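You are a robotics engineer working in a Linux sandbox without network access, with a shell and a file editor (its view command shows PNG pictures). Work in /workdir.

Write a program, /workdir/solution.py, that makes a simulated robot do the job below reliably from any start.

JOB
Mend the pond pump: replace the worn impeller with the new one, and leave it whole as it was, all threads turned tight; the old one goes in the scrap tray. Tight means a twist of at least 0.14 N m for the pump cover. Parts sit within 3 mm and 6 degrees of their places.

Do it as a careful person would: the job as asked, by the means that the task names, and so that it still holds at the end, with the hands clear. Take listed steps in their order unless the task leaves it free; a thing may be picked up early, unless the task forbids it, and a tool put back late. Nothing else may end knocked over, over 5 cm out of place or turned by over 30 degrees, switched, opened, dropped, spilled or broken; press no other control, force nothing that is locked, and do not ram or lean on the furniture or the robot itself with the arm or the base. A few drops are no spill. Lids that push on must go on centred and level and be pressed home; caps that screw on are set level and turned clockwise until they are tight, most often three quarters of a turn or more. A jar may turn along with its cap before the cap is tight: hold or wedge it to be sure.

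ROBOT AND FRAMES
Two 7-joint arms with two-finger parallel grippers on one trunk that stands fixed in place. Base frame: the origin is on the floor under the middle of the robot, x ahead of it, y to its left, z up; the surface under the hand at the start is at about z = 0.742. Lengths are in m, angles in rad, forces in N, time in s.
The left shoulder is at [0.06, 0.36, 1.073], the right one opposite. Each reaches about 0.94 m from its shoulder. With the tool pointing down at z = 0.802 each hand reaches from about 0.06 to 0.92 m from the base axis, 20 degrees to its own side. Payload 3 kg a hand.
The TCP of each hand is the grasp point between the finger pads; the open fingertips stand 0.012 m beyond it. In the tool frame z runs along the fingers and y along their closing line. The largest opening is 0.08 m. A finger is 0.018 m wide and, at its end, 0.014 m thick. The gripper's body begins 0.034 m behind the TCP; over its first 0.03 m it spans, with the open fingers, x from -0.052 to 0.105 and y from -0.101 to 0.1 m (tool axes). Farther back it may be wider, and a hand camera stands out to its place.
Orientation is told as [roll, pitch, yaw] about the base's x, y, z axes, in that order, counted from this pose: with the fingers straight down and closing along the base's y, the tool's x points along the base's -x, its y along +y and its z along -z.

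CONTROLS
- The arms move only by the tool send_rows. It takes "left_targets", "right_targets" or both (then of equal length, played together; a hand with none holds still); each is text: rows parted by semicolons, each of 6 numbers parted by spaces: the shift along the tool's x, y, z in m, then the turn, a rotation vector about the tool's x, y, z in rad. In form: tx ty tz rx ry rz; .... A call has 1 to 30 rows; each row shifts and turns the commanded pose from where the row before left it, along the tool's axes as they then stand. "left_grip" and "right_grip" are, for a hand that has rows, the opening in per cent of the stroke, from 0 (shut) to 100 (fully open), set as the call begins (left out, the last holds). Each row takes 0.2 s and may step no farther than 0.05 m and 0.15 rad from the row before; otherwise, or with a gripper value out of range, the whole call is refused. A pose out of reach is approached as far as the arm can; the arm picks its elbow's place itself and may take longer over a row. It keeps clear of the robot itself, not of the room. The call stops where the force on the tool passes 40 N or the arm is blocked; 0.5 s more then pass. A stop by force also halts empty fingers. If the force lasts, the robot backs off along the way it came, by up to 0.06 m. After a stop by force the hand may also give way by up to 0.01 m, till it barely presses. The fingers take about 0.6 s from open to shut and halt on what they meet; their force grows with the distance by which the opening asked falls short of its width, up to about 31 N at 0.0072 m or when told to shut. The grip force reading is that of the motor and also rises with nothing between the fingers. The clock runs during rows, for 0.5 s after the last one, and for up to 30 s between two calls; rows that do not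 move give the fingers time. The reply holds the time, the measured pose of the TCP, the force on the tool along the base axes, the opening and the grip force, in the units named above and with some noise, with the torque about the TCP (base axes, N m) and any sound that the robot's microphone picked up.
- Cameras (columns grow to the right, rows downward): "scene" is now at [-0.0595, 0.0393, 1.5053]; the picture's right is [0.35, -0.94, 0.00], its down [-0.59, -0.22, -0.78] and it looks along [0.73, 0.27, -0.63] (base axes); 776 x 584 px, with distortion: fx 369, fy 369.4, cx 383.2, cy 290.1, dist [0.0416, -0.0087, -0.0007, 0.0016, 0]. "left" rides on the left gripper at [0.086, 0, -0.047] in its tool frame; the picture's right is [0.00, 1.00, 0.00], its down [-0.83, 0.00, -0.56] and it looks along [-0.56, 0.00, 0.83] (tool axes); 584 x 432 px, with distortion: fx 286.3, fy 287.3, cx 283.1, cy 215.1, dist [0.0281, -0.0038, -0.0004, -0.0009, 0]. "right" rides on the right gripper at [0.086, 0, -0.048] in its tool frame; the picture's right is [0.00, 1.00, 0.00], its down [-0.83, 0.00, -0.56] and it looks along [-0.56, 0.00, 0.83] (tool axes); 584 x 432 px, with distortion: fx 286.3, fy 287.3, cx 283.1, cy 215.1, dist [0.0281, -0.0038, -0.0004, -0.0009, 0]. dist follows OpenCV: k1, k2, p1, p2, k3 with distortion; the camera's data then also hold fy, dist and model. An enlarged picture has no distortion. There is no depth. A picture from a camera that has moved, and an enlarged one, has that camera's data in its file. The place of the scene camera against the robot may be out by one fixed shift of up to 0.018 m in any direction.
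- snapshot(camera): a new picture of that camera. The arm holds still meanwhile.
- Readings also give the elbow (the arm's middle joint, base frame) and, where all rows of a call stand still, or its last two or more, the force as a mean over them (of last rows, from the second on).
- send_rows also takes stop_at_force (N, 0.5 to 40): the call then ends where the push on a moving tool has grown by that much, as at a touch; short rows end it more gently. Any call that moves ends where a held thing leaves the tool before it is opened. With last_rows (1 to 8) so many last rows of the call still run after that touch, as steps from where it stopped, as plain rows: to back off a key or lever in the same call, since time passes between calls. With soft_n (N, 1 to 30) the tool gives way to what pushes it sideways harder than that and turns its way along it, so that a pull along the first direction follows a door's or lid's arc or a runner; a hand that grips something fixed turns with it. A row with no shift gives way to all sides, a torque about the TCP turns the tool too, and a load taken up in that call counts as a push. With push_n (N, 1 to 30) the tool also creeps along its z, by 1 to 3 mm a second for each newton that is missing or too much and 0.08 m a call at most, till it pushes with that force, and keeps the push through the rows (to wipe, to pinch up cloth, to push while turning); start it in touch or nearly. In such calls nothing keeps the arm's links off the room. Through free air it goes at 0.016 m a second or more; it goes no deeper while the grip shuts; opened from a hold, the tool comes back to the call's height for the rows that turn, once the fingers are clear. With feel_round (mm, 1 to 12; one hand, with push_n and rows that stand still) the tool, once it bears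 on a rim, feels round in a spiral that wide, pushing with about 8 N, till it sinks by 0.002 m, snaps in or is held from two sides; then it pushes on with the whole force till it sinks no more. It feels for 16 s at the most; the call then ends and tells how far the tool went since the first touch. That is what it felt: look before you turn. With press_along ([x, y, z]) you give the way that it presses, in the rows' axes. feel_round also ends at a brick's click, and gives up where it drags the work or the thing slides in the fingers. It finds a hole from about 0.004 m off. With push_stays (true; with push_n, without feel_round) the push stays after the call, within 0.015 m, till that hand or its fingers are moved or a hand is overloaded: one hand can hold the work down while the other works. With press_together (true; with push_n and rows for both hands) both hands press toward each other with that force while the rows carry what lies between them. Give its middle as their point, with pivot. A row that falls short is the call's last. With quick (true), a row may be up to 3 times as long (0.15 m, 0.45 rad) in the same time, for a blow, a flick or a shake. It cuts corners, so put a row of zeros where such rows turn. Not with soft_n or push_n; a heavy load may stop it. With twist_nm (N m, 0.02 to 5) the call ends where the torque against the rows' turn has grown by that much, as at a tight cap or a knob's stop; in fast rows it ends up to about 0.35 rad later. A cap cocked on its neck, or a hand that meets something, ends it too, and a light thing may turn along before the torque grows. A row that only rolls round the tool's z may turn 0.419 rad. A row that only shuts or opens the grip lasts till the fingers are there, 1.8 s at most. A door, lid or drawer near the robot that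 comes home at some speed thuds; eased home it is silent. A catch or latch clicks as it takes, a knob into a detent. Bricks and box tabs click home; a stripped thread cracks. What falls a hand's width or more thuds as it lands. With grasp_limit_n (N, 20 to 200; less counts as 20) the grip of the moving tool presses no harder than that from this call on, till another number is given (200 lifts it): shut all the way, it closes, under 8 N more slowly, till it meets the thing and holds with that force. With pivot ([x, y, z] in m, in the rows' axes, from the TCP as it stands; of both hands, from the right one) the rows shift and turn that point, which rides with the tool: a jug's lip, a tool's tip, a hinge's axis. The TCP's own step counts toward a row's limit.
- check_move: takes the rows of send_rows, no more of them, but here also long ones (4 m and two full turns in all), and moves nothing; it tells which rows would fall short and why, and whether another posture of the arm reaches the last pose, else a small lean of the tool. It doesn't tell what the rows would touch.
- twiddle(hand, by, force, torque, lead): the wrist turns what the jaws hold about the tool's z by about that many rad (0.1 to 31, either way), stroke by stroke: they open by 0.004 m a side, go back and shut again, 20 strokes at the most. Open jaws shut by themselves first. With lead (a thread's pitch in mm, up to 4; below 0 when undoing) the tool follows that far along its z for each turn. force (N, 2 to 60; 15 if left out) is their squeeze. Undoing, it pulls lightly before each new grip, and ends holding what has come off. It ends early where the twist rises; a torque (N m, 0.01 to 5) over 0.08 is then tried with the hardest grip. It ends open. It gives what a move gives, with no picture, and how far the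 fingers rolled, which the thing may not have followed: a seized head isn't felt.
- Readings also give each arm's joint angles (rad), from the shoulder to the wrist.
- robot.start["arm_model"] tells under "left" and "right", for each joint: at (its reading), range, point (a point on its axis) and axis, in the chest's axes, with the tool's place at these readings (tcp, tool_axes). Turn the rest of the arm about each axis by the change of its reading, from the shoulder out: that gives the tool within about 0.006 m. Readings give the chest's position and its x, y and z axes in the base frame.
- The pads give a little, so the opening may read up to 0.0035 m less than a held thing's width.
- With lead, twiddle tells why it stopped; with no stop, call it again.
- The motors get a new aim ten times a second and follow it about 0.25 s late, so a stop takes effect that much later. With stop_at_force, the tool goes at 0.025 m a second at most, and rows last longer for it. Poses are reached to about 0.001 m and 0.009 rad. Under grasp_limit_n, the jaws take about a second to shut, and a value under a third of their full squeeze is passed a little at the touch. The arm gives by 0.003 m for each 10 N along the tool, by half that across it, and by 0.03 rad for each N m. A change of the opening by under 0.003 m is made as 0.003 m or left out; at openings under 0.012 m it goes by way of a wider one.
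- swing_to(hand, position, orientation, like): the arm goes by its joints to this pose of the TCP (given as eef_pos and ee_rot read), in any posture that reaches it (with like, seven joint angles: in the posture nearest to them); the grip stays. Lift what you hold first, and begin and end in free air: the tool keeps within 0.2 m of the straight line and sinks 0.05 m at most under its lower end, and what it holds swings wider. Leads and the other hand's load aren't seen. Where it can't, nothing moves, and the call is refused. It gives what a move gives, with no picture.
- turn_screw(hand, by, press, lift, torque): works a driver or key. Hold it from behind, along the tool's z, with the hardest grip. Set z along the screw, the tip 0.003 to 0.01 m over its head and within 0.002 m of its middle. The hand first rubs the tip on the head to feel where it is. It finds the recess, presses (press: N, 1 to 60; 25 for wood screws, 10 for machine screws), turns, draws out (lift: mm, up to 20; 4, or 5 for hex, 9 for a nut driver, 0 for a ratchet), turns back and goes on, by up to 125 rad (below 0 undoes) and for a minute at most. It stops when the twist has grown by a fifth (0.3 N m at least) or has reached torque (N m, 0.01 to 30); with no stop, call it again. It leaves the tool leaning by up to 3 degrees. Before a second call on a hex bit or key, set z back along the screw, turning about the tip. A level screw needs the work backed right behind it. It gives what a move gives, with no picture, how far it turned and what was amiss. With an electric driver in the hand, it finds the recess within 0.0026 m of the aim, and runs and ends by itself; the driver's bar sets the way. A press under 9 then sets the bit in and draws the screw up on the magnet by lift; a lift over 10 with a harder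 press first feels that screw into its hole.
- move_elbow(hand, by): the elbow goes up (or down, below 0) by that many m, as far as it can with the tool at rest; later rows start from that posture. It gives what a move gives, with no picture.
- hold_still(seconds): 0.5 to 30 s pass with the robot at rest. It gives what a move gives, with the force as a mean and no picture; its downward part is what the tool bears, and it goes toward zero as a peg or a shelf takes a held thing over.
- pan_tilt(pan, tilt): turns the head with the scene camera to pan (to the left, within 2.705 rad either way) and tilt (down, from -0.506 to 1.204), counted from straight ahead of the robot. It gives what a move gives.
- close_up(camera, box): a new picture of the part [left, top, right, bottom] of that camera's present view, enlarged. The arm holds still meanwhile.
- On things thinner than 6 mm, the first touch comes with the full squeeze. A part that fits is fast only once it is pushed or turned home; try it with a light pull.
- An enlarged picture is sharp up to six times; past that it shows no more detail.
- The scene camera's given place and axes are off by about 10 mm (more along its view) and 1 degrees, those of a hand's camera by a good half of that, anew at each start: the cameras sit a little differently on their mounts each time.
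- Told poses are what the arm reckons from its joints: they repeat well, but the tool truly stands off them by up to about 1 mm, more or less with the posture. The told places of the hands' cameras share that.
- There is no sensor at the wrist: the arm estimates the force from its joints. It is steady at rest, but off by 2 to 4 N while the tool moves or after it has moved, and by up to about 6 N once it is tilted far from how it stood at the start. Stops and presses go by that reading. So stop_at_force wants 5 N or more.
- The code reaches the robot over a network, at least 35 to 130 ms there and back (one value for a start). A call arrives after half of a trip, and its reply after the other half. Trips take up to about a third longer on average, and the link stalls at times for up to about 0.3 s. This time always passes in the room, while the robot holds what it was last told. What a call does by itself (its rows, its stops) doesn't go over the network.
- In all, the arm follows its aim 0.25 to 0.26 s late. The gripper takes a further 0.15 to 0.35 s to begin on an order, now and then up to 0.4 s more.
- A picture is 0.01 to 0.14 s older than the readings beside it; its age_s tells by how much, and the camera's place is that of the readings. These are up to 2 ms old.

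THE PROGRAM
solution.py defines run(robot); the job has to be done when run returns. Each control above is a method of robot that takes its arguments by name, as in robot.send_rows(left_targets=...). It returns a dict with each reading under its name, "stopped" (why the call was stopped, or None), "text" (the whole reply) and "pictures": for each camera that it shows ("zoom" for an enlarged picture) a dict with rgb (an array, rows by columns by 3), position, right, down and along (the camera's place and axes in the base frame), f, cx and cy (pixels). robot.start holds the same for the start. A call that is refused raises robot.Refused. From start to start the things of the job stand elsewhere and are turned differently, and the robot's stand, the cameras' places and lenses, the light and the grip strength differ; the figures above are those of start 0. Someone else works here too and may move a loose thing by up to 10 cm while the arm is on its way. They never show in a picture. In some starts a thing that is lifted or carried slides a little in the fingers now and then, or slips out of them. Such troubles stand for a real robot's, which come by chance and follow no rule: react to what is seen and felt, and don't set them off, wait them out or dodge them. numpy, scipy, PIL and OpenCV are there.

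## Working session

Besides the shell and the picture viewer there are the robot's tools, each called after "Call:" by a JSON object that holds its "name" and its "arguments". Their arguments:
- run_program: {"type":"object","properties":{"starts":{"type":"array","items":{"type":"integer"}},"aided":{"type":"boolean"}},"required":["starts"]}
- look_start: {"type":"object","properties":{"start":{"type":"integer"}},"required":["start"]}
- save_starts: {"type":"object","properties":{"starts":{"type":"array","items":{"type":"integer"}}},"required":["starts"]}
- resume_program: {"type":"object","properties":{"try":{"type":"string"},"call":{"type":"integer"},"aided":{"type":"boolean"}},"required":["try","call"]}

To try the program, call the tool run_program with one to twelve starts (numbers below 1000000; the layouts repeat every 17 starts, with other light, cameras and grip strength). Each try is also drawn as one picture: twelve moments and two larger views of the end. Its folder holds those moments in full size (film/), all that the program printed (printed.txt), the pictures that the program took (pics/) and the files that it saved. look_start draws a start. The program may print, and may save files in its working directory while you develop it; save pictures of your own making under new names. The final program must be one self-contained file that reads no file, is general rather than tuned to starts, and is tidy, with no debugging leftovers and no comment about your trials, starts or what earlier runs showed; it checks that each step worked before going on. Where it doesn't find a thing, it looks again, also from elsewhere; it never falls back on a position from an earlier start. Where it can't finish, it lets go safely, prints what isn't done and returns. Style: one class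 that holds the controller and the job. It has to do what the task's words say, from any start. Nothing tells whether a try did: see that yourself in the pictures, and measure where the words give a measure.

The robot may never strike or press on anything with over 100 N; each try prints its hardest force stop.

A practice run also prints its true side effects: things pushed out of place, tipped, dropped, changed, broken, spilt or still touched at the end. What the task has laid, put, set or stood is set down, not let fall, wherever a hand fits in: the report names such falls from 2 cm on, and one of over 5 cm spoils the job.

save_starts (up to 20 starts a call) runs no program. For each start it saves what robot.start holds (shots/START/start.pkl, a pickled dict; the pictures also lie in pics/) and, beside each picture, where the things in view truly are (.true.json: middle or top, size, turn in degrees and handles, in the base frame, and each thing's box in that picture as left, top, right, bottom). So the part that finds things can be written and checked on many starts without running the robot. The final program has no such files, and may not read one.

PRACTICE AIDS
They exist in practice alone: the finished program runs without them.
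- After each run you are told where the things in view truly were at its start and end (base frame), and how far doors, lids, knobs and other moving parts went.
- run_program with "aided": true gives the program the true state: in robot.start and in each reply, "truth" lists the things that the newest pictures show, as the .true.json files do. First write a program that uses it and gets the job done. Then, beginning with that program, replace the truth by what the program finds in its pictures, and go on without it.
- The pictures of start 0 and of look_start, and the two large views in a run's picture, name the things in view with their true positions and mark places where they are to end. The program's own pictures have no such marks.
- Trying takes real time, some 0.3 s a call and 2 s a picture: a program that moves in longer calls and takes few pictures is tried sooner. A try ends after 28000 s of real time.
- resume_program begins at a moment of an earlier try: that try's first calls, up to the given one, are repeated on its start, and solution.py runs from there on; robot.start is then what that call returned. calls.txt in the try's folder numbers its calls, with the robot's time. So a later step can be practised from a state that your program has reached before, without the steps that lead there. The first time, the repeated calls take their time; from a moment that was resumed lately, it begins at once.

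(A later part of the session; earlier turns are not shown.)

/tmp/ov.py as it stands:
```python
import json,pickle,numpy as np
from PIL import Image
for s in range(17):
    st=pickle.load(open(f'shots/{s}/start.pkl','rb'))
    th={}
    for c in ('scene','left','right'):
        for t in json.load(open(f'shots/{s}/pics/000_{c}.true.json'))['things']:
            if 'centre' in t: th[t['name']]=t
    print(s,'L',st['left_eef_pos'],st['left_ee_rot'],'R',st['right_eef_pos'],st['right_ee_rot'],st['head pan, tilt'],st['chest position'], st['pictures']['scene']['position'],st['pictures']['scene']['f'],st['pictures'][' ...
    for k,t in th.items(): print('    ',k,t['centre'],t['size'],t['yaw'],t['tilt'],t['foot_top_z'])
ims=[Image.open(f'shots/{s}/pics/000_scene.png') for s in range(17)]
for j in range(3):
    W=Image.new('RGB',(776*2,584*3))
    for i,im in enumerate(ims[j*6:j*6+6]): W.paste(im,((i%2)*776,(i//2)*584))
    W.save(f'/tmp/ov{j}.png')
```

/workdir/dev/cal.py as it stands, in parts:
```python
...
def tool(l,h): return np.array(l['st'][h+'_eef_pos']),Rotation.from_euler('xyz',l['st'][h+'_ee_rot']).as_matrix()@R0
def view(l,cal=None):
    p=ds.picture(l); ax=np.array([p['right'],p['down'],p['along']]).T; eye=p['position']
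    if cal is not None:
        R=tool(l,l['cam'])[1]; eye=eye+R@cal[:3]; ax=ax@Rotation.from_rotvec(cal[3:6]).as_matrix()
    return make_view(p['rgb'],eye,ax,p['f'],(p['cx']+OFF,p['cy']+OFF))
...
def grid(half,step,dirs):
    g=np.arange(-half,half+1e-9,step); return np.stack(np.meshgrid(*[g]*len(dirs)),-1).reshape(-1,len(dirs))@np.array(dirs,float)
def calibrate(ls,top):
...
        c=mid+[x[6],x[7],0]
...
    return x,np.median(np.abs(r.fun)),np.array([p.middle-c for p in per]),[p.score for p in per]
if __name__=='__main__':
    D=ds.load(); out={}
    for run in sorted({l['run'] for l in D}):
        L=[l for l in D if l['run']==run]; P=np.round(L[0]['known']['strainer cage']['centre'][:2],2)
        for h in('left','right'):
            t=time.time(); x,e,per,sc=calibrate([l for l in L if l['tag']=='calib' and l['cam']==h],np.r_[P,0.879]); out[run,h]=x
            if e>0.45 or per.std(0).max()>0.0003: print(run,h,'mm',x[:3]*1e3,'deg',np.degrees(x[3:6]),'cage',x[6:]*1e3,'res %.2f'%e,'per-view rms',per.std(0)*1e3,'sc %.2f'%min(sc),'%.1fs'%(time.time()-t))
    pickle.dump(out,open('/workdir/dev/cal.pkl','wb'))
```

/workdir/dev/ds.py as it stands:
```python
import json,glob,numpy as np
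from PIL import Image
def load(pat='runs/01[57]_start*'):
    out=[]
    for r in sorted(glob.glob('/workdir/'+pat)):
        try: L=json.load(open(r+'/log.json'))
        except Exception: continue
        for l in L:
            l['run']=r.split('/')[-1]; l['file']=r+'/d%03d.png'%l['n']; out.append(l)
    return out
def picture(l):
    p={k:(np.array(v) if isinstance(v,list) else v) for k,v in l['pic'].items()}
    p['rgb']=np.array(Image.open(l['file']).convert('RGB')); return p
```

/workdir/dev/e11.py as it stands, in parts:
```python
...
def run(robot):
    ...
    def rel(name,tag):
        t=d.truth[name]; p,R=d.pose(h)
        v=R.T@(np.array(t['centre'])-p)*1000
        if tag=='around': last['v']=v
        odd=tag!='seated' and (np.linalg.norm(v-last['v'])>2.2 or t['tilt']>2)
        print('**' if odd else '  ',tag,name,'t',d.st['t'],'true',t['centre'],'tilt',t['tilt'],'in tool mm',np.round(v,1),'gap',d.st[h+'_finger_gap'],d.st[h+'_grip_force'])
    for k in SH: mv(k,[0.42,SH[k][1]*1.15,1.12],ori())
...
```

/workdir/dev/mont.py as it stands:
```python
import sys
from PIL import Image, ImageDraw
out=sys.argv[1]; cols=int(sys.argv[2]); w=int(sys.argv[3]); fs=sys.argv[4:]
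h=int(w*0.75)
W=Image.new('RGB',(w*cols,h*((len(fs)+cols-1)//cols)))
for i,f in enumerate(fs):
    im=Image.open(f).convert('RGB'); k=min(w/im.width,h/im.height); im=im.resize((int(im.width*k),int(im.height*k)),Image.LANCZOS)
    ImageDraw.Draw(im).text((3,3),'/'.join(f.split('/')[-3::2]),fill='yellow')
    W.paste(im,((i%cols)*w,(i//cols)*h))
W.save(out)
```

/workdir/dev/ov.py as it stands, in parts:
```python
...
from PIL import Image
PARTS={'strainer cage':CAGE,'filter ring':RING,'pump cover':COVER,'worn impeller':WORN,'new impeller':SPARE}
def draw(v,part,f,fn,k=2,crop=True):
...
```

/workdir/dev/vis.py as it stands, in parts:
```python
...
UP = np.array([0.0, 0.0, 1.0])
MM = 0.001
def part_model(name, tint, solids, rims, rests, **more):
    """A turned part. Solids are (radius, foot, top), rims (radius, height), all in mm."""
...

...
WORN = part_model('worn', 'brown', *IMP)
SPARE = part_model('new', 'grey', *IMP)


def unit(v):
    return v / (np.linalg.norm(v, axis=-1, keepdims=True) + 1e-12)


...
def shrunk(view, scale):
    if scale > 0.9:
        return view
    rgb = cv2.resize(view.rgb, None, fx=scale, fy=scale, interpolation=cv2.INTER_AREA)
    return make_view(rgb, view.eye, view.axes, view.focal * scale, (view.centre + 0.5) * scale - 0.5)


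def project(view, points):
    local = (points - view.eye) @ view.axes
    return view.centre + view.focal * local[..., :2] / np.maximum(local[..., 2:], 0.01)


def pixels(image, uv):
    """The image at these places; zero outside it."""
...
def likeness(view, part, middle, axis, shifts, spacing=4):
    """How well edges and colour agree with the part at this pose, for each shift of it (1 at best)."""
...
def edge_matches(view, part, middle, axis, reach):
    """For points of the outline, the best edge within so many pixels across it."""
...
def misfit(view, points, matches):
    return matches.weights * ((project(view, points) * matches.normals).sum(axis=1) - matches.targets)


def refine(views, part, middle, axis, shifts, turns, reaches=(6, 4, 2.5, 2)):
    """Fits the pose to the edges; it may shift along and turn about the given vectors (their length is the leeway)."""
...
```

View /tmp/m1.png

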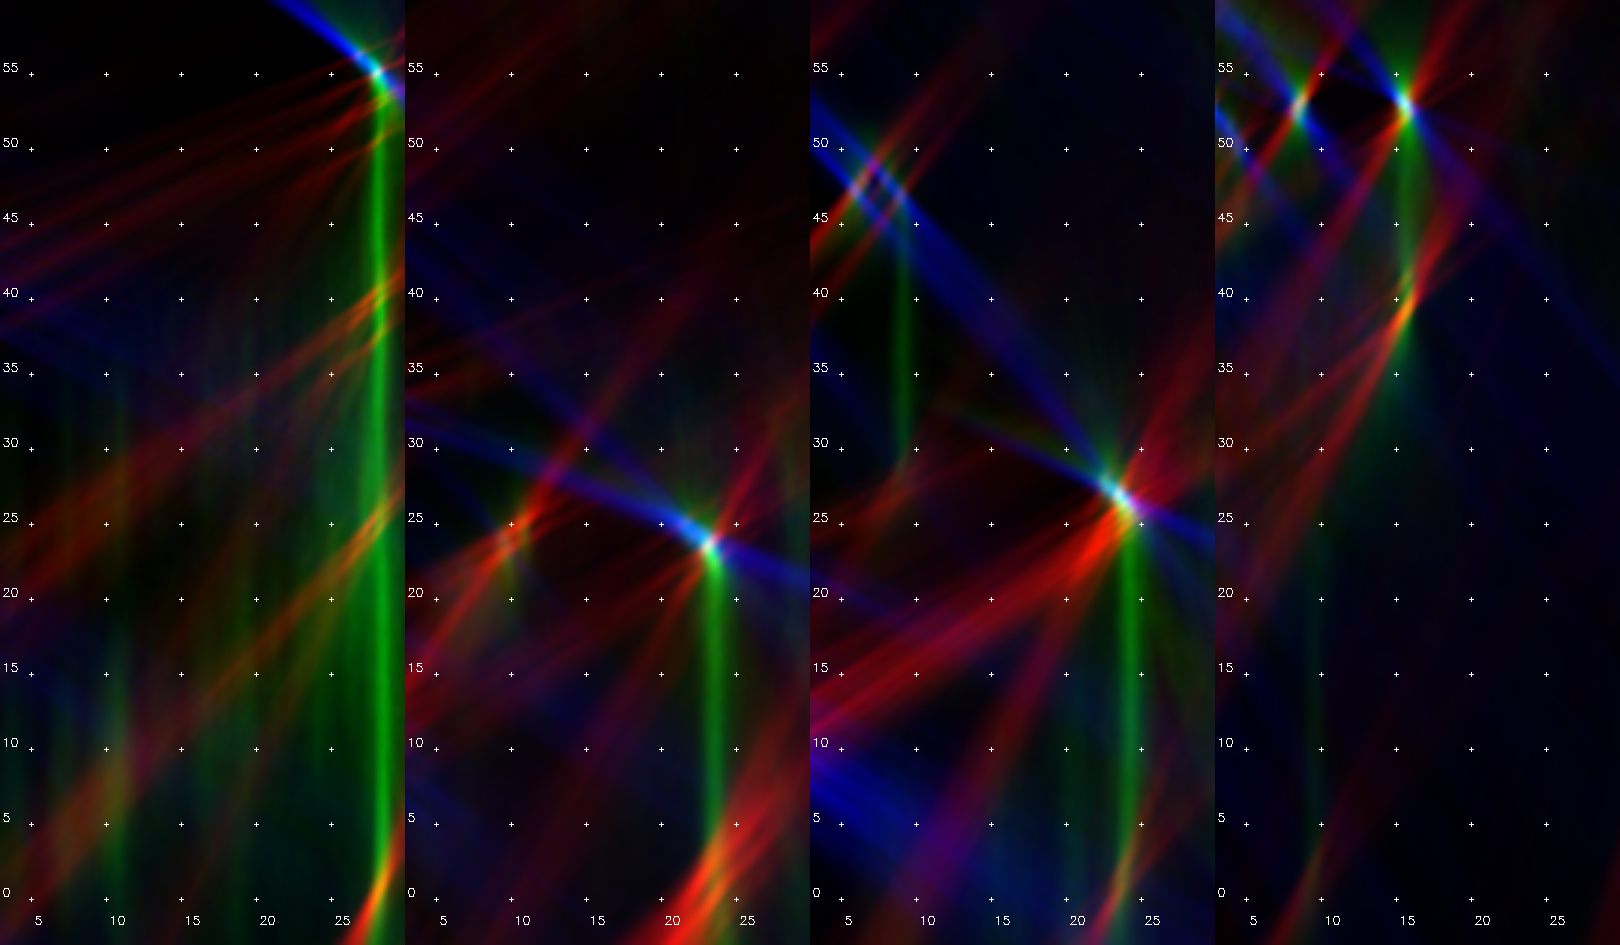

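```bash
cd /workdir; python3 - <<'EOF'
s=open('dev/vis.py').read()
a=s.index("CAGE = part_model"); b=s.index("def unit")
s=s[:a]+'''CAGE = part_model('cage', 'green', [(28.1, 0, 56)], [(28.1, 0), (26, 0), (28, 55.3)], (0, 90, 180))
RING = part_model('ring', 'blue', [(23.4, 0, 24)], [(23.2, 0.6), (23.2, 23.4), (9.8, 0), (9.8, 24)], (0, 90))
COVER = part_model('cover', 'grey', [(23.8, 0, 27), (9.1, 27, 47)],
                   [(23.6, 0), (20, 0), (23.5, 26.8), (9.1, 27), (9.0, 46.5), (6.2, 47)], (0, 90, 127, 180))
IMP = ([(9.5, 0, 39), (15.5, 39, 40.7), (12, 40.7, 51.5), (15.5, 51.5, 53)],
       [(9.3, 0), (15.5, 39), (15.5, 53), (8.5, 53)], (0, 81, 180))
WORN = part_model('worn', 'brown', *IMP)
SPARE = part_model('new', 'grey', *IMP)


'''+s[b:]
open('dev/vis.py','w').write(s)
s=open('dev/cal.py').read()
a=s.index("def calibrate"); b=s.index("if __name__")
s=s[:a]+'''def calibrate(ls,top):
    vs=[];Rs=[]; mid=top-UP*0.028; x=np.zeros(8); found=[];local=[]
    def cam(v,R,x): return Record(**{**vars(v),'eye':v.eye+R@x[:3],'axes':v.axes@Rotation.from_rotvec(x[3:6]).as_matrix()})
    def solve(x):
        res=lambda x:np.concatenate([x[:6]/np.repeat([0.006,0.008],3)*3,x[6:]/0.01]+[misfit(cam(v,R,x),p+mid+[x[6],x[7],0],m) for v,R,p,m in zip(vs,Rs,local,found)])
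        return least_squares(res,x,loss='soft_l1',f_scale=1,x_scale=0.01)
    for i,l in enumerate(ls):
        vs.append(view(l)); Rs.append(tool(l,l['cam'])[1]); v=cam(vs[-1],Rs[-1],x); c=mid+[x[6],x[7],0]
        s=shrunk(v,22/(v.focal*0.028/np.linalg.norm(mid-v.eye))); sh=np.vstack([grid(0.027 if i<2 else 0.009,0.0015,np.eye(3)[:2])+[0,0,z] for z in(np.arange(-0.02,0.021,0.005) if i<2 else (-0.004,0,0.004))])
        sc=likeness(s,CAGE,c,UP,sh); f=refine([v],CAGE,c+sh[sc.argmax()],UP,np.eye(3)*0.01,np.eye(3)[:2]*0.01)
        m=edge_matches(v,CAGE,f.middle,f.axis,2); found.append(m); local.append(m.points-f.middle); x=solve(x).x
    for it in range(2):
        c=mid+[x[6],x[7],0]
        found=[edge_matches(cam(v,R,x),CAGE,c,UP,3) for v,R in zip(vs,Rs)]; local=[m.points-c for m in found]; r=solve(x); x=r.x
    per=[refine([cam(v,R,x)],CAGE,c,UP,np.eye(3)*0.01,[],(3,2)) for v,R in zip(vs,Rs)]
    return x,np.median(np.abs(r.fun)),np.array([p.middle-c for p in per]),[p.score for p in per]
'''+s[b:]
s=s.replace("print(run,h,'mm'","if e>0.45 or per.std(0).max()>0.0003: print(run,h,'mm'")
open('dev/cal.py','w').write(s)
EOF
python3 dev/cal.py
cat > dev/shape.py <<'EOF'
from ov import *
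D=ds.load(); C=pickle.load(open('/workdir/dev/cal.pkl','rb'))
for name in ('strainer cage','filter ring','pump cover','new impeller'):
    part=PARTS[name]; data=[]
    for l in D:
        kind=l['tag'].split()[0]
        if not l['tag'].endswith(name) or kind not in('close','around','seated','lifted','carried','over','hover'): continue
        tr=l['known'][name]; t=np.array(tr['centre']); p,R=tool(l,l['cam'])
        if tr['tilt']>0 or (kind in('lifted','carried','over') and (np.linalg.norm(t-p)>0.04 or l['st'][l['cam']+'_finger_gap']<0.0445 and 'ring' in name)): continue
        v=view(l,C[l['run'],l['cam']]); 
        if kind=='hover' and t[2]<0.8: continue
        if kind in('close','around','seated','hover'): t[2]=({'s':0.823,'f':0.850,'p':0.823,'n':0.791}[name[0]] if t[2]>0.8 else 0.742)+part.height/2
        f=refine([v],part,t,UP,np.eye(3)[:2]*0.002,[],reaches=(5,3,2))
        if f.score<0.35: continue
        m=edge_matches(v,part,f.middle,UP,3); q=m.points-f.middle
        data.append((Record(eye=v.eye,axes=v.axes,focal=v.focal,centre=v.centre),m,q,f.middle,t,kind))
    feats=[tuple(r) for r in part.rims]+[(s[0],None) for s in part.solids if s[2]-s[1]>0.015]
    ids=[]
    for v,m,q,*_ in data:
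        r=np.hypot(q[:,0],q[:,1]); i=np.full(len(q),-1)
        for k,(rr,zz) in reversed(list(enumerate(feats))): i[(abs(r-rr)<1e-6)&(True if zz is None else abs(q[:,2]-zz)<1e-6)]=k
        ids.append(i)
    F=len(feats); N=len(data)
    def res(x):
        s=x[:2*F].reshape(F,2); out=[x[:2*F]*3]
        for n,((v,m,q,mid,t,kind),i) in enumerate(zip(data,ids)):
            d=x[2*F+3*n:2*F+3*n+3]*MM; P=q+np.c_[unit(q[:,:2])*s[i,:1],s[i,1]]*MM+mid+d
            out+=[misfit(v,P,m),(mid+d-t)/MM*2]
        return np.concatenate(out)
    from scipy.sparse import lil_matrix
    x0=np.zeros(2*F+3*N); J=lil_matrix((len(res(x0)),len(x0)),dtype=int); J[:,:2*F]=1; o=2*F
    for n,d in enumerate(data): k=len(d[2])+3; J[o:o+k,2*F+3*n:2*F+3*n+3]=1; o+=k
    r=least_squares(res,x0,jac_sparsity=J,loss='soft_l1',f_scale=1,max_nfev=25); s=r.x[:2*F].reshape(F,2)
    print(name,N,[(round(f[0]*1e3+d[0],2),None if f[1] is None else round((f[1]+part.height/2)*1e3+d[1],2)) for f,d in zip(feats,s.tolist())].__repr__().replace('np.float64',''))
    E=np.array([d[3]-d[4] for d in data])*1e3+r.x[2*F:].reshape(N,3); K=np.array([d[5] for d in data])
    for k in sorted(set(K)): print('    ',k,(K==k).sum(),E[K==k].mean(0),E[K==k].std(0))
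EOF
time python3 dev/shape.py
```

```text
015_start5 right mm [-5.48  2.46  1.57] deg [-0.35 -0.43 -0.08] cage [ 0.38 -4.36] res 0.59 per-view rms [0.47 0.39 1.31] sc 0.31 0.7s
017_start1 left mm [ 0.93 -0.43 -0.92] deg [0.08 0.55 0.02] cage [ 0.13 -0.15] res 0.56 per-view rms [0.17 0.11 0.19] sc 0.77 0.7s
017_start11 right mm [-3.58 -1.25  0.41] deg [ 0.47 -0.36 -0.12] cage [  1.61 -10.97] res 0.62 per-view rms [0.27 0.54 1.87] sc 0.02 0.7s
017_start12 right mm [-10.83   1.82   6.36] deg [-0.55  0.78  0.09] cage [-0.57 -3.43] res 0.77 per-view rms [0.54 0.65 1.9 ] sc 0.40 0.8s
017_start14 left mm [ -9.92  -4.95 -11.61] deg [0.23 0.03 0.05] cage [-9.52 -3.78] res 0.49 per-view rms [0.34 0.14 0.57] sc 0.25 0.7s
017_start15 left mm [-1.49 -7.82  4.73] deg [-1.32 -0.92 -0.12] cage [-12.7   -4.51] res 0.85 per-view rms [0.62 0.82 2.54] sc 0.02 0.7s
017_start15 right mm [-24.48   6.45 -21.09] deg [7.01 0.2  0.03] cage [1.02 4.44] res 1.20 per-view rms [0.65 0.56 4.27] sc 0.05 0.7s
017_start16 right mm [10.57  0.59 -7.63] deg [-0.45  0.1   0.06] cage [-0.13  1.95] res 0.62 per-view rms [0.18 0.4  1.06] sc 0.73 0.7s
017_start7 right mm [-3.99 -3.41  7.8 ] deg [-0.08  0.02  0.12] cage [-0.55  0.54] res 0.60 per-view rms [0.21 0.28 0.91] sc 0.65 0.7s
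017_start8 left mm [-42.94  -7.29  18.68] deg [ 4.11 -0.15 -2.03] cage [-17.4   0.5] res 1.25 per-view rms [0.6  0.46 1.18] sc -0.00 0.8s
017_start8 right mm [-2.54 -8.15 -5.31] deg [ 0.17 -0.59 -0.07] cage [ -2.65 -13.11] res 0.54 per-view rms [0.21 0.28 0.97] sc -0.04 0.7s
017_start9 left mm [-12.91  -5.76  -4.63] deg [0.02 0.04 0.03] cage [-10.61  -4.96] res 0.62 per-view rms [0.58 0.2  0.67] sc 0.20 0.7s
strainer cage 68 [((28.14), (0.46)), ((26.0), (0.0)), ((28.11), (55.49)), ((28.04), None)]
     around 15 [-0.05  0.26  0.05] [1.07 0.62 0.17]
     carried 9 [ 0.13  0.37 -0.06] [0.79 0.73 0.27]
     close 6 [ 0.11  0.3  -0.29] [0.79 0.48 0.21]
     hover 10 [-0.14  0.44  0.28] [0.88 0.66 0.56]
     lifted 15 [0.02 0.39 0.01] [0.95 0.56 0.29]
     over 6 [-0.21  0.05 -0.05] [1.29 0.44 0.23]
     seated 7 [-0.16  0.44  0.36] [0.88 0.6  0.52]
filter ring 53 [((23.02), (1.05)), ((23.25), (23.34)), ((9.8), (0.0)), ((9.67), (23.91)), ((23.19), None)]
     around 16 [-0.51  0.1   0.3 ] [0.93 0.68 0.28]
     carried 6 [-0.29  0.58  0.08] [1.28 0.58 0.64]
     close 7 [-0.11  0.09 -0.43] [1.06 0.48 0.33]
     hover 10 [-0.16  0.27 -0.13] [0.9  0.84 0.34]
     lifted 6 [-0.24  0.    0.28] [1.05 0.43 0.37]
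     seated 8 [ 0.06  0.26 -0.17] [1.14 0.8  0.49]
pump cover 55 [((23.78), (0.3)), ((20.0), (0.0)), ((23.95), (26.78)), ((9.06), (26.98)), ((8.99), (46.36)), ((6.04), (46.77)), ((24.01), None), ((9.09), None)]
     around 12 [-0.19  0.35  0.08] [1.09 0.72 0.18]
     carried 3 [-1.29  0.45 -0.03] [0.89 0.49 0.25]
     close 7 [0.25 0.01 0.06] [0.7  0.73 0.19]
     hover 9 [0.24 0.09 0.  ] [0.83 0.87 0.34]
     lifted 10 [-0.06  0.25 -0.09] [0.83 1.06 0.24]
     over 6 [ 0.11  0.65 -0.21] [1.07 0.52 0.19]
     seated 8 [ 0.23  0.14 -0.11] [0.87 0.85 0.52]
new impeller 32 [((9.16), (0.53)), ((15.51), (39.22)), ((15.55), (53.09)), ((8.45), (53.08)), ((9.37), None)]
     around 7 [0.37 0.1  0.33] [0.72 0.87 0.18]
     close 8 [ 0.17  0.23 -0.16] [0.84 0.86 0.48]
     lifted 6 [ 0.38  0.11 -0.02] [0.72 1.02 0.22]
     over 3 [-0.59  0.77  0.04] [0.73 0.73 0.56]
     seated 8 [0.19 0.63 0.01] [0.76 0.83 0.41]
real	0m27.422s
user	0m27.521s
sys	0m1.230s
```

```bash
cd /workdir; python3 - <<'EOF'
s=open('dev/vis.py').read()
a=s.index("CAGE = part_model"); b=s.index("def unit")
s=s[:a]+'''CAGE = part_model('cage', 'green', [(28, 0, 56)], [(28, 0.2), (26, 0), (28, 55.3)], (0, 90, 180))
RING = part_model('ring', 'blue', [(23.2, 0, 24)], [(23.1, 0.8), (23.1, 23.2), (9.7, 0), (9.7, 24)], (0, 90))
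COVER = part_model('cover', 'grey', [(23.9, 0, 27), (9, 27, 47)],
                   [(23.7, 0.2), (20, 0), (23.8, 26.7), (9, 27), (9, 46.4), (6, 47)], (0, 90, 127, 180))
IMP = ([(9.4, 0, 39), (15.5, 39, 40.7), (12, 40.7, 51.5), (15.5, 51.5, 53)],
       [(9.2, 0.3), (15.5, 39), (15.5, 53), (8.4, 53)], (0, 81, 180))
WORN = part_model('worn', 'brown', *IMP)
SPARE = part_model('new', 'grey', *IMP)


'''+s[b:]
open('dev/vis.py','w').write(s)
s=open('dev/cal.py').read()
a=s.index("    for i,l in enumerate(ls):"); b=s.index("    for it in range(2):")
s=s[:a]+'''    fits=[]; c=mid
    for i,l in enumerate(ls):
        v=view(l); vs.append(v); Rs.append(tool(l,l['cam'])[1])
        s=shrunk(v,20/(v.focal*0.028/np.linalg.norm(mid-v.eye))); sh=np.vstack([grid(0.036,0.002,np.eye(3)[:2])+[0,0,z] for z in(np.arange(-0.02,0.021,0.005) if i<1 else (-0.003,0,0.003))])
        sc=likeness(s,CAGE,c,UP,sh); f=refine([s],CAGE,c+sh[sc.argmax()],UP,np.eye(3)*0.01,[],(3,2)); f=refine([v],CAGE,f.middle,UP,np.eye(3)*0.01,np.eye(3)[:2]*0.01)
        if i==0: c=f.middle
        fits.append(f); m=edge_matches(v,CAGE,f.middle,f.axis,2); found.append(m); local.append(m.points-f.middle)
    A=np.vstack([np.c_[R,-np.eye(3)[:,:2]] for R in Rs]); y=np.linalg.lstsq(A,np.concatenate([mid-f.middle for f in fits]),rcond=None)[0]
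    x=solve(np.r_[y[:3],0,0,0,y[3:]]).x
'''+s[b:]
open('dev/cal.py','w').write(s)
EOF
python3 dev/cal.py; python3 dev/shape.py
```

```text
017_start1 left mm [ 0.81 -0.39 -0.7 ] deg [0.06 0.53 0.03] cage [ 0.03 -0.08] res 0.49 per-view rms [0.1  0.14 0.18] sc 0.78 0.7s
017_start16 right mm [ 8.85  0.7  -9.86] deg [0.15 0.06 0.04] cage [-0.11  1.77] res 0.46 per-view rms [0.14 0.13 0.11] sc 0.61 0.7s
strainer cage 101 [((28.03), (1.07)), ((26.0), (0.0)), ((28.0), (55.5)), ((27.92), None)]
     around 24 [-0.08  0.07  0.06] [0.64 0.61 0.17]
     carried 13 [ 0.08  0.21 -0.07] [0.66 0.73 0.25]
     close 10 [ 0.06  0.1  -0.19] [0.66 0.71 0.15]
     hover 14 [-0.06  0.23  0.15] [0.58 0.66 0.18]
     lifted 23 [ 0.08  0.22 -0.03] [0.63 0.64 0.3 ]
     over 8 [-0.   -0.05 -0.06] [0.81 0.45 0.2 ]
     seated 9 [0.02 0.14 0.11] [0.5  0.66 0.19]
filter ring 78 [((23.06), (1.39)), ((23.27), (23.2)), ((9.7), (0.0)), ((9.63), (23.81)), ((23.21), None)]
     around 25 [-0.69  0.19  0.38] [0.71 0.62 0.22]
     carried 9 [ 0.2   0.55 -0.08] [0.78 0.63 0.43]
     close 11 [-0.13  0.25 -0.42] [0.67 0.71 0.13]
     hover 14 [-0.01  0.22 -0.22] [0.56 0.67 0.1 ]
     lifted 10 [0.27 0.02 0.04] [0.71 0.36 0.25]
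     seated 9 [-0.25  0.32 -0.38] [0.53 0.71 1.08]
pump cover 90 [((23.79), (0.78)), ((20.0), (0.0)), ((23.84), (26.57)), ((8.91), (27.06)), ((9.01), (46.58)), ((5.98), (47.01)), ((23.96), None), ((9.07), None)]
     around 22 [0.   0.12 0.08] [0.67 0.68 0.18]
     carried 8 [-0.09  0.27  0.04] [0.55 0.6  0.33]
     close 11 [ 0.03  0.12 -0.16] [0.66 0.76 0.18]
     hover 13 [0.06 0.11 0.01] [0.52 0.66 0.21]
     lifted 18 [0.11 0.16 0.08] [0.57 0.62 0.25]
     over 8 [-0.2   0.6  -0.09] [0.75 0.46 0.21]
     seated 10 [-0.04  0.15  0.01] [0.51 0.64 0.17]
new impeller 47 [((9.19), (1.64)), ((15.52), (39.34)), ((15.56), (53.29)), ((8.42), (53.27)), ((9.36), None)]
     around 11 [0.13 0.06 0.18] [0.67 0.57 0.16]
     close 11 [ 0.15  0.18 -0.01] [0.57 0.68 0.23]
     lifted 8 [ 0.19  0.12 -0.05] [0.44 0.71 0.33]
     over 6 [-0.03  0.39 -0.01] [0.47 0.67 0.18]
     seated 11 [0.02 0.56 0.17] [0.64 0.69 0.31]
```

```bash
cd /workdir; python3 - <<'EOF'
s=open('dev/vis.py').read()
s=s.replace("[(28, 0.2), (26, 0), (28, 55.3)]","[(28, 0.8), (26, 0), (28, 25.3), (28, 40.5), (28, 55.4)]").replace("(23.1, 0.8), (23.1, 23.2)","(23.2, 1.2), (23.2, 23.1)").replace("(23.7, 0.2)","(23.8, 0.7)").replace("(9.2, 0.3)","(9.2, 1.2)")
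s+='''

def grid(half, step):
    """Level shifts that cover a square."""
    ticks = np.arange(-np.ceil(half / step), np.ceil(half / step) + 1) * step
    return np.array([(x, y, 0.0) for x in ticks for y in ticks])


def depth(part, axis):
    """How far the part reaches below its middle."""
    sine = np.sqrt(max(0.0, 1 - axis[2] ** 2))
    return float((part.solids[:, :1] * sine - part.solids[:, 1:] * axis[2]).max())


def direction(heading, tilt):
    return np.array([np.cos(heading) * np.sin(tilt), np.sin(heading) * np.sin(tilt), np.cos(tilt)])


def resting_axes(part):
    return [direction(heading, tilt) for tilt in part.rests
            for heading in (np.arange(20) * np.pi / 10 if np.sin(tilt) > 0.1 else [0])]


def search(view, part, around, half, axes, keep=8):
    """Fits of the part, best first, where it might rest on the level through a point, within a square round it."""
    distance = np.linalg.norm(around - view.eye)
    small = shrunk(view, 15 * distance / (view.focal * part.radius))
    tile = min(half, 0.1 * distance)
    shifts, hits = grid(tile, part.radius / 8), []
    for corner in around + grid(half - tile, 2 * tile):
        if not pixels(small.tints[part.tint], project(small, corner + shifts + 0.015 * UP)).any():
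            continue
        for axis in axes:
            middle = corner + depth(part, axis) * UP
            scores = likeness(small, part, middle, axis, shifts)
            hits.append((scores.max(), middle + shifts[scores.argmax()], axis))
    hits.sort(key=lambda hit: -hit[0])
    starts, fits = [], []
    for _, middle, axis in hits:
        if len(starts) < keep and all(np.linalg.norm(middle - m) > 0.012 or axis @ a < 0.85 for m, a in starts):
            starts.append((middle, axis))
            rough = refine([small], part, middle, axis, np.diag([4, 4, 2]) * MM, 0.2 * UP, (3, 2))
            fits.append(refine([view], part, rough.middle, rough.axis, np.eye(3) * 4 * MM,
                               np.diag([0.02, 0.02, 0.1]), (5, 3, 2)))
    return sorted(fits, key=lambda fit: -fit.score)
'''
open('dev/vis.py','w').write(s)
EOF
python3 dev/cal.py
cat > dev/t_search.py <<'EOF'
from ov import *
D=ds.load(); C=pickle.load(open('/workdir/dev/cal.pkl','rb')); rng=np.random.default_rng(0)
def show(fits,t): return ' | '.join('%.2f d%.1f t%.0f'%(f.score,np.linalg.norm(f.middle-t)*1e3,np.degrees(np.arccos(f.axis[2]))) for f in fits[:4])
mode=sys.argv[1]
for l in D:
    kind=l['tag'].split()[0]
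    if mode=='hand' and kind in('hover','lost'):
        name=l['tag'].split(' ',1)[1]; t=np.array(l['known'][name]['centre'])
        if t[2]>0.8: continue
        v=view(l,C[l['run'],l['cam']]); t0=time.time()
        fits=search(v,PARTS[name],np.r_[t[:2]+rng.uniform(-.03,.03,2),0.742],0.1,resting_axes(PARTS[name]))
        print(l['run'][4:],l['tag'],l['known'][name]['tilt'],show(fits,t),'%.1fs'%(time.time()-t0),flush=True)
    if mode=='scene' and kind=='middle' and l['run'][9:] in sys.argv[2].split(','):
        v=view(l); P=np.array([q for q in D if q['run']==l['run']][0]['known']['strainer cage']['centre'])
        for name in PARTS:
            t=np.array(l['known'][name]['centre']); t0=time.time()
            fits=search(v,PARTS[name],np.r_[P[0]-0.1,P[1],0.742],0.5,resting_axes(PARTS[name]),12)
            print(l['run'][4:],name,show(fits,t),'%.1fs'%(time.time()-t0),flush=True)
EOF
(timeout 500 python3 dev/t_search.py scene 1,7,12,15 > /tmp/scene.txt &) ; timeout 500 python3 dev/t_search.py hand; cat /tmp/scene.txt
```

```text
015_start4 left mm [-2.33  7.72  3.44] deg [-1.03 -0.07 -0.05] cage [-7.19 -6.38] res 0.94 per-view rms [0.35 0.42 0.96] sc 0.12 0.9s
015_start4 right mm [-18.12   3.16  -1.12] deg [ 2.01 -0.43 -0.15] cage [-4.38  7.05] res 1.21 per-view rms [0.68 1.06 1.57] sc 0.13 0.8s
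015_start5 left mm [20.9   2.91  2.14] deg [-8.92 -1.43 -0.1 ] cage [-2.29 -0.31] res 1.29 per-view rms [1.02 0.54 1.47] sc 0.28 0.8s
015_start5 right mm [-9.99  2.54 15.35] deg [-4.09  0.2   0.04] cage [-1.27  2.07] res 1.20 per-view rms [0.57 0.61 2.4 ] sc 0.05 0.8s
017_start1 left mm [ 0.98 -0.33 -0.55] deg [-0.02  0.52  0.01] cage [ 0.07 -0.07] res 0.68 per-view rms [0.19 0.26 0.39] sc 0.70 0.7s
017_start1 right mm [-15.61   3.09  -3.46] deg [ 0.33 -0.52 -0.15] cage [-3.54  4.25] res 1.21 per-view rms [0.29 0.81 2.57] sc 0.13 0.8s
017_start10 left mm [19.91 -1.27  0.26] deg [-5.28 -0.33 -0.05] cage [-0.4  0.2] res 1.19 per-view rms [1.13 1.01 1.7 ] sc 0.35 0.8s
017_start10 right mm [ 7.18  6.28 -3.38] deg [-5.   -0.32 -0.14] cage [-2.19  3.81] res 1.18 per-view rms [0.33 0.4  1.32] sc 0.21 0.7s
017_start11 left mm [ -4.21 -11.41  -6.84] deg [0.23 0.11 0.07] cage [-4.33 -8.64] res 0.65 per-view rms [0.38 0.19 1.27] sc 0.09 0.7s
017_start11 right mm [20.79 -0.68 13.02] deg [-9.35  1.41  0.84] cage [-2.39  1.61] res 1.13 per-view rms [0.48 0.88 1.43] sc 0.18 0.8s
017_start12 left mm [-13.44  -4.81 -26.72] deg [-0.72  0.17  0.07] cage [-1.83 -0.6 ] res 1.00 per-view rms [0.31 0.23 2.17] sc 0.23 0.7s
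017_start12 right mm [-16.23   2.08 -26.63] deg [-0.36  0.86  0.08] cage [-2.93 -0.6 ] res 1.10 per-view rms [0.35 0.59 2.8 ] sc 0.12 0.8s
017_start13 left mm [21.53  0.87 -0.03] deg [-8.78 -1.46 -0.29] cage [-1.64 -1.51] res 1.16 per-view rms [0.85 1.2  2.56] sc 0.29 0.8s
017_start14 left mm [ 3.27 -1.09 -7.94] deg [-2.61  0.31  0.08] cage [-1.26 -0.53] res 1.23 per-view rms [0.87 0.39 2.36] sc 0.30 0.8s
017_start14 right mm [ 3.08 -5.31  9.15] deg [-6.23  0.74  0.15] cage [-1.19  2.19] res 1.36 per-view rms [0.35 0.49 1.28] sc 0.18 0.8s
017_start15 left mm [18.08 -2.45 15.11] deg [-9.13 -0.76 -0.08] cage [-2.75 -1.41] res 1.33 per-view rms [0.42 0.78 2.1 ] sc 0.25 0.8s
017_start15 right mm [-6.12  3.07 -6.66] deg [0.69 0.47 0.08] cage [-3.91  7.99] res 0.84 per-view rms [0.33 0.12 1.07] sc 0.08 0.8s
017_start16 left mm [ 1.99  1.45 -4.58] deg [-0.7  -0.23 -0.1 ] cage [-0.42 -0.89] res 0.48 per-view rms [0.15 0.09 0.22] sc 0.63 0.8s
017_start16 right mm [ -0.61   0.42 -12.14] deg [0.49 0.19 0.07] cage [-4.4   9.32] res 0.88 per-view rms [0.54 0.74 2.44] sc 0.08 0.7s
017_start6 left mm [-24.83   2.31  16.84] deg [-2.26 -1.52  2.9 ] cage [-6.54 -1.55] res 1.11 per-view rms [0.47 1.03 3.06] sc -0.00 0.9s
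017_start6 right mm [14.76  0.66  4.12] deg [-8.7   1.02  0.15] cage [-3.27  3.68] res 1.23 per-view rms [1.37 0.79 2.58] sc 0.16 0.9s
017_start7 left mm [-12.16  -1.96   2.44] deg [0.1  0.01 0.05] cage [-4.98 -7.31] res 0.62 per-view rms [0.31 0.28 1.44] sc 0.08 0.8s
017_start7 right mm [-13.67  -2.55  -9.73] deg [ 1.16 -0.11 -0.04] cage [-3.94  5.79] res 0.94 per-view rms [0.41 0.44 2.9 ] sc 0.09 0.8s
017_start8 left mm [-11.5    0.14 -22.53] deg [-3.55 -0.59 -1.79] cage [-4.05 -0.15] res 1.17 per-view rms [0.34 0.72 2.85] sc 0.31 0.8s
017_start8 right mm [ 7.97 -0.41 -5.46] deg [ 0.27 -0.47 -0.06] cage [ 0.74 -0.08] res 0.51 per-view rms [0.1  0.17 0.23] sc 0.53 0.8s
017_start9 left mm [-7.4  -0.09 14.36] deg [-4.61 -0.35 -0.2 ] cage [-6.13  1.26] res 1.31 per-view rms [1.37 0.55 1.78] sc 0.01 0.9s
017_start9 right mm [14.84  6.96 15.88] deg [-8.21 -0.13 -0.8 ] cage [0.13 0.25] res 1.11 per-view rms [0.83 0.39 1.47] sc 0.24 0.8s
start4 hover new impeller 0 0.87 d12.1 t2 | 0.48 d83.6 t89 | 0.38 d130.9 t82 | 0.36 d80.6 t87 2.9s
start4 hover pump cover 0 0.79 d12.2 t2 | 0.55 d6.4 t178 | 0.39 d70.1 t87 | 0.33 d17.9 t131 3.3s
start4 hover filter ring 0 0.89 d12.6 t1 | 0.45 d25.6 t101 | 0.44 d25.5 t78 | 0.36 d8.4 t87 0.5s
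start4 lost filter ring 0 0.23 d11.2 t89 | 0.22 d9.9 t88 | 0.21 d13.3 t92 | 0.21 d10.0 t92 0.4s
start5 hover new impeller 0 0.87 d18.4 t4 | 0.41 d48.6 t84 | 0.35 d53.7 t81 | 0.33 d54.4 t86 3.3s
start5 hover pump cover 0 0.44 d11.5 t130 | 0.41 d50.3 t127 | 0.40 d11.9 t133 | 0.37 d13.2 t127 3.9s
start5 hover filter ring 0 0.89 d18.9 t5 | 0.45 d15.0 t90 | 0.45 d15.1 t90 | 0.42 d16.7 t95 0.6s
start5 hover strainer cage 0 0.70 d18.0 t4 | 0.36 d12.7 t89 | 0.34 d8.2 t92 | 0.32 d13.5 t89 1.0s
start1 hover new impeller 0 0.88 d14.0 t1 | 0.47 d205.0 t90 | 0.39 d68.8 t81 | 0.37 d160.5 t83 4.4s
start1 hover pump cover 0 0.76 d14.4 t1 | 0.41 d25.4 t127 | 0.40 d12.2 t177 | 0.31 d25.9 t127 3.0s
start1 hover filter ring 0 0.92 d14.3 t0 | 0.48 d15.7 t87 | 0.45 d15.6 t91 | 0.45 d28.5 t85 0.4s
start1 hover strainer cage 0 0.66 d13.9 t2 | 0.47 d14.1 t179 | 0.32 d6.1 t3 | 0.29 d7.0 t94 0.8s
start10 hover new impeller 0 0.80 d7.8 t6 | 0.49 d223.1 t88 | 0.41 d225.6 t87 | 0.34 d33.1 t81 4.5s
start10 hover pump cover 0 0.76 d6.6 t5 | 0.33 d137.8 t83 | 0.31 d138.6 t127 | 0.30 d23.1 t133 4.1s
start10 hover filter ring 0 0.90 d7.5 t6 | 0.47 d8.8 t93 | 0.46 d8.0 t89 | 0.43 d7.9 t95 0.4s
start10 hover strainer cage 0 0.71 d6.1 t5 | 0.40 d0.5 t179 | 0.31 d7.7 t87 | 0.29 d25.3 t92 0.7s
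start11 hover new impeller 0 0.87 d7.2 t11 | 0.35 d66.4 t76 | 0.35 d59.1 t78 | 0.34 d72.3 t81 2.9s
start11 hover pump cover 0 0.55 d4.5 t6 | 0.38 d15.4 t126 | 0.30 d85.0 t128 | 0.29 d143.7 t127 4.6s
start11 hover filter ring 0 0.90 d6.8 t11 | 0.42 d21.8 t90 | 0.41 d8.8 t90 | 0.41 d8.9 t90 0.5s
start11 hover strainer cage 0 0.41 d28.5 t177 | 0.39 d12.5 t2 | 0.38 d5.1 t179 | 0.31 d10.8 t91 0.8s
start12 hover new impeller 0 0.55 d29.1 t81 | 0.53 d108.0 t81 | 0.53 d55.5 t82 | 0.50 d65.9 t88 3.3s
start12 hover pump cover 0 0.37 d107.1 t130 | 0.35 d37.2 t127 | 0.33 d37.0 t130 | 0.33 d94.7 t130 2.8s
start12 hover filter ring 0 0.84 d32.0 t1 | 0.27 d10.6 t0 | 0.20 d28.8 t87 | 0.17 d29.1 t90 0.4s
start12 hover strainer cage 0 0.37 d11.5 t179 | 0.28 d58.0 t89 | 0.27 d5.0 t5 | 0.25 d53.9 t179 0.7s
start12 lost strainer cage 180 0.59 d32.0 t0 | 0.45 d12.5 t8 | 0.32 d15.5 t170 | 0.31 d21.4 t83 0.6s
start13 lost worn impeller 0 0.15 d49.7 t90 | 0.15 d58.7 t80 | 0.15 d1.0 t3 | 0.12 d33.1 t178 0.6s
start14 hover new impeller 0 0.76 d5.2 t7 | 0.61 d199.4 t85 | 0.47 d117.5 t81 | 0.42 d168.9 t81 3.4s
start14 hover pump cover 0 0.63 d4.6 t3 | 0.42 d3.9 t87 | 0.42 d9.7 t178 | 0.41 d7.7 t130 2.6s
start14 hover filter ring 0 0.90 d5.4 t7 | 0.49 d6.6 t85 | 0.49 d6.8 t96 | 0.39 d6.0 t90 0.3s
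start14 hover strainer cage 0 0.49 d8.3 t4 | 0.26 d19.4 t88 | 0.23 d5.0 t91 | 0.22 d25.1 t86 0.6s
start15 hover new impeller 81 0.57 d8.7 t81 | 0.47 d81.3 t81 | 0.47 d48.3 t85 | 0.40 d93.4 t84 1.6s
start15 hover new impeller 81 0.69 d8.5 t81 | 0.42 d48.4 t81 | 0.40 d66.4 t76 | 0.37 d11.1 t180 2.4s
start15 lost new impeller 81 0.69 d8.5 t80 | 0.51 d53.6 t79 | 0.43 d58.0 t81 | 0.38 d41.2 t85 3.0s
start16 hover new impeller 0 0.88 d8.7 t0 | 0.41 d70.1 t81 | 0.32 d32.6 t81 | 0.31 d82.5 t80 4.1s
start16 hover pump cover 0 0.67 d9.5 t0 | 0.35 d17.8 t126 | 0.34 d4.9 t176 | 0.34 d128.5 t129 3.6s
start16 hover filter ring 0 0.94 d8.6 t0 | 0.55 d22.0 t85 | 0.54 d22.0 t95 | 0.40 d8.4 t90 0.5s
start16 hover strainer cage 0 0.69 d8.4 t0 | 0.58 d7.9 t180 | 0.34 d9.7 t90 | 0.32 d10.5 t92 0.8s
start7 hover new impeller 0 0.83 d15.9 t0 | 0.43 d99.0 t75 | 0.39 d60.9 t74 | 0.34 d104.8 t81 3.4s
start7 hover pump cover 0 0.38 d147.9 t126 | 0.34 d23.0 t4 | 0.33 d3.6 t178 | 0.32 d164.7 t127 3.8s
start7 hover filter ring 0 0.88 d14.6 t0 | 0.41 d31.5 t94 | 0.39 d15.4 t90 | 0.37 d17.8 t89 0.6s
start7 hover strainer cage 0 0.36 d3.0 t1 | 0.29 d16.0 t90 | 0.27 d5.0 t179 | 0.26 d20.8 t98 0.9s
start8 hover new impeller 0 0.86 d1.0 t1 | 0.46 d61.3 t82 | 0.43 d60.4 t89 | 0.36 d146.2 t89 4.2s
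start8 hover pump cover 0 0.76 d1.1 t0 | 0.50 d10.6 t179 | 0.38 d7.0 t129 | 0.36 d116.8 t127 4.2s
start8 hover filter ring 0 0.93 d1.3 t1 | 0.50 d2.0 t90 | 0.49 d5.5 t90 | 0.45 d15.6 t93 0.5s
start8 hover strainer cage 0 0.70 d1.4 t0 | 0.60 d1.8 t179 | 0.30 d16.6 t1 | 0.30 d1.9 t91 0.8s
start9 hover new impeller 0 0.78 d6.8 t9 | 0.38 d177.0 t83 | 0.31 d65.8 t81 | 0.21 d46.5 t90 4.0s
start9 hover pump cover 0 0.71 d5.6 t9 | 0.44 d3.4 t125 | 0.40 d3.5 t127 | 0.25 d57.0 t91 3.7s
start9 hover filter ring 0 0.79 d5.0 t7 | 0.40 d9.1 t90 | 0.38 d7.3 t90 | 0.36 d7.5 t90 0.4s
start9 hover strainer cage 0 0.54 d10.1 t5 | 0.35 d25.6 t178 | 0.30 d3.9 t177 | 0.20 d70.5 t90 0.8s
start1 strainer cage 0.75 d6.3 t178 | 0.74 d4.1 t1 | 0.67 d282.1 t115 | 0.55 d3.2 t90 2.6s
start1 filter ring 0.94 d1.4 t0 | 0.57 d16.0 t96 | 0.57 d16.0 t83 | 0.46 d10.7 t90 1.0s
start1 pump cover 0.70 d8.7 t0 | 0.61 d642.7 t90 | 0.52 d14.9 t179 | 0.45 d358.0 t90 40.6s
start1 worn impeller 0.85 d4.8 t0 | 0.60 d396.6 t91 | 0.56 d134.4 t3 | 0.54 d60.0 t78 9.4s
start1 new impeller 0.80 d9.5 t2 | 0.63 d362.8 t91 | 0.57 d573.5 t81 | 0.54 d77.7 t81 49.1s
```

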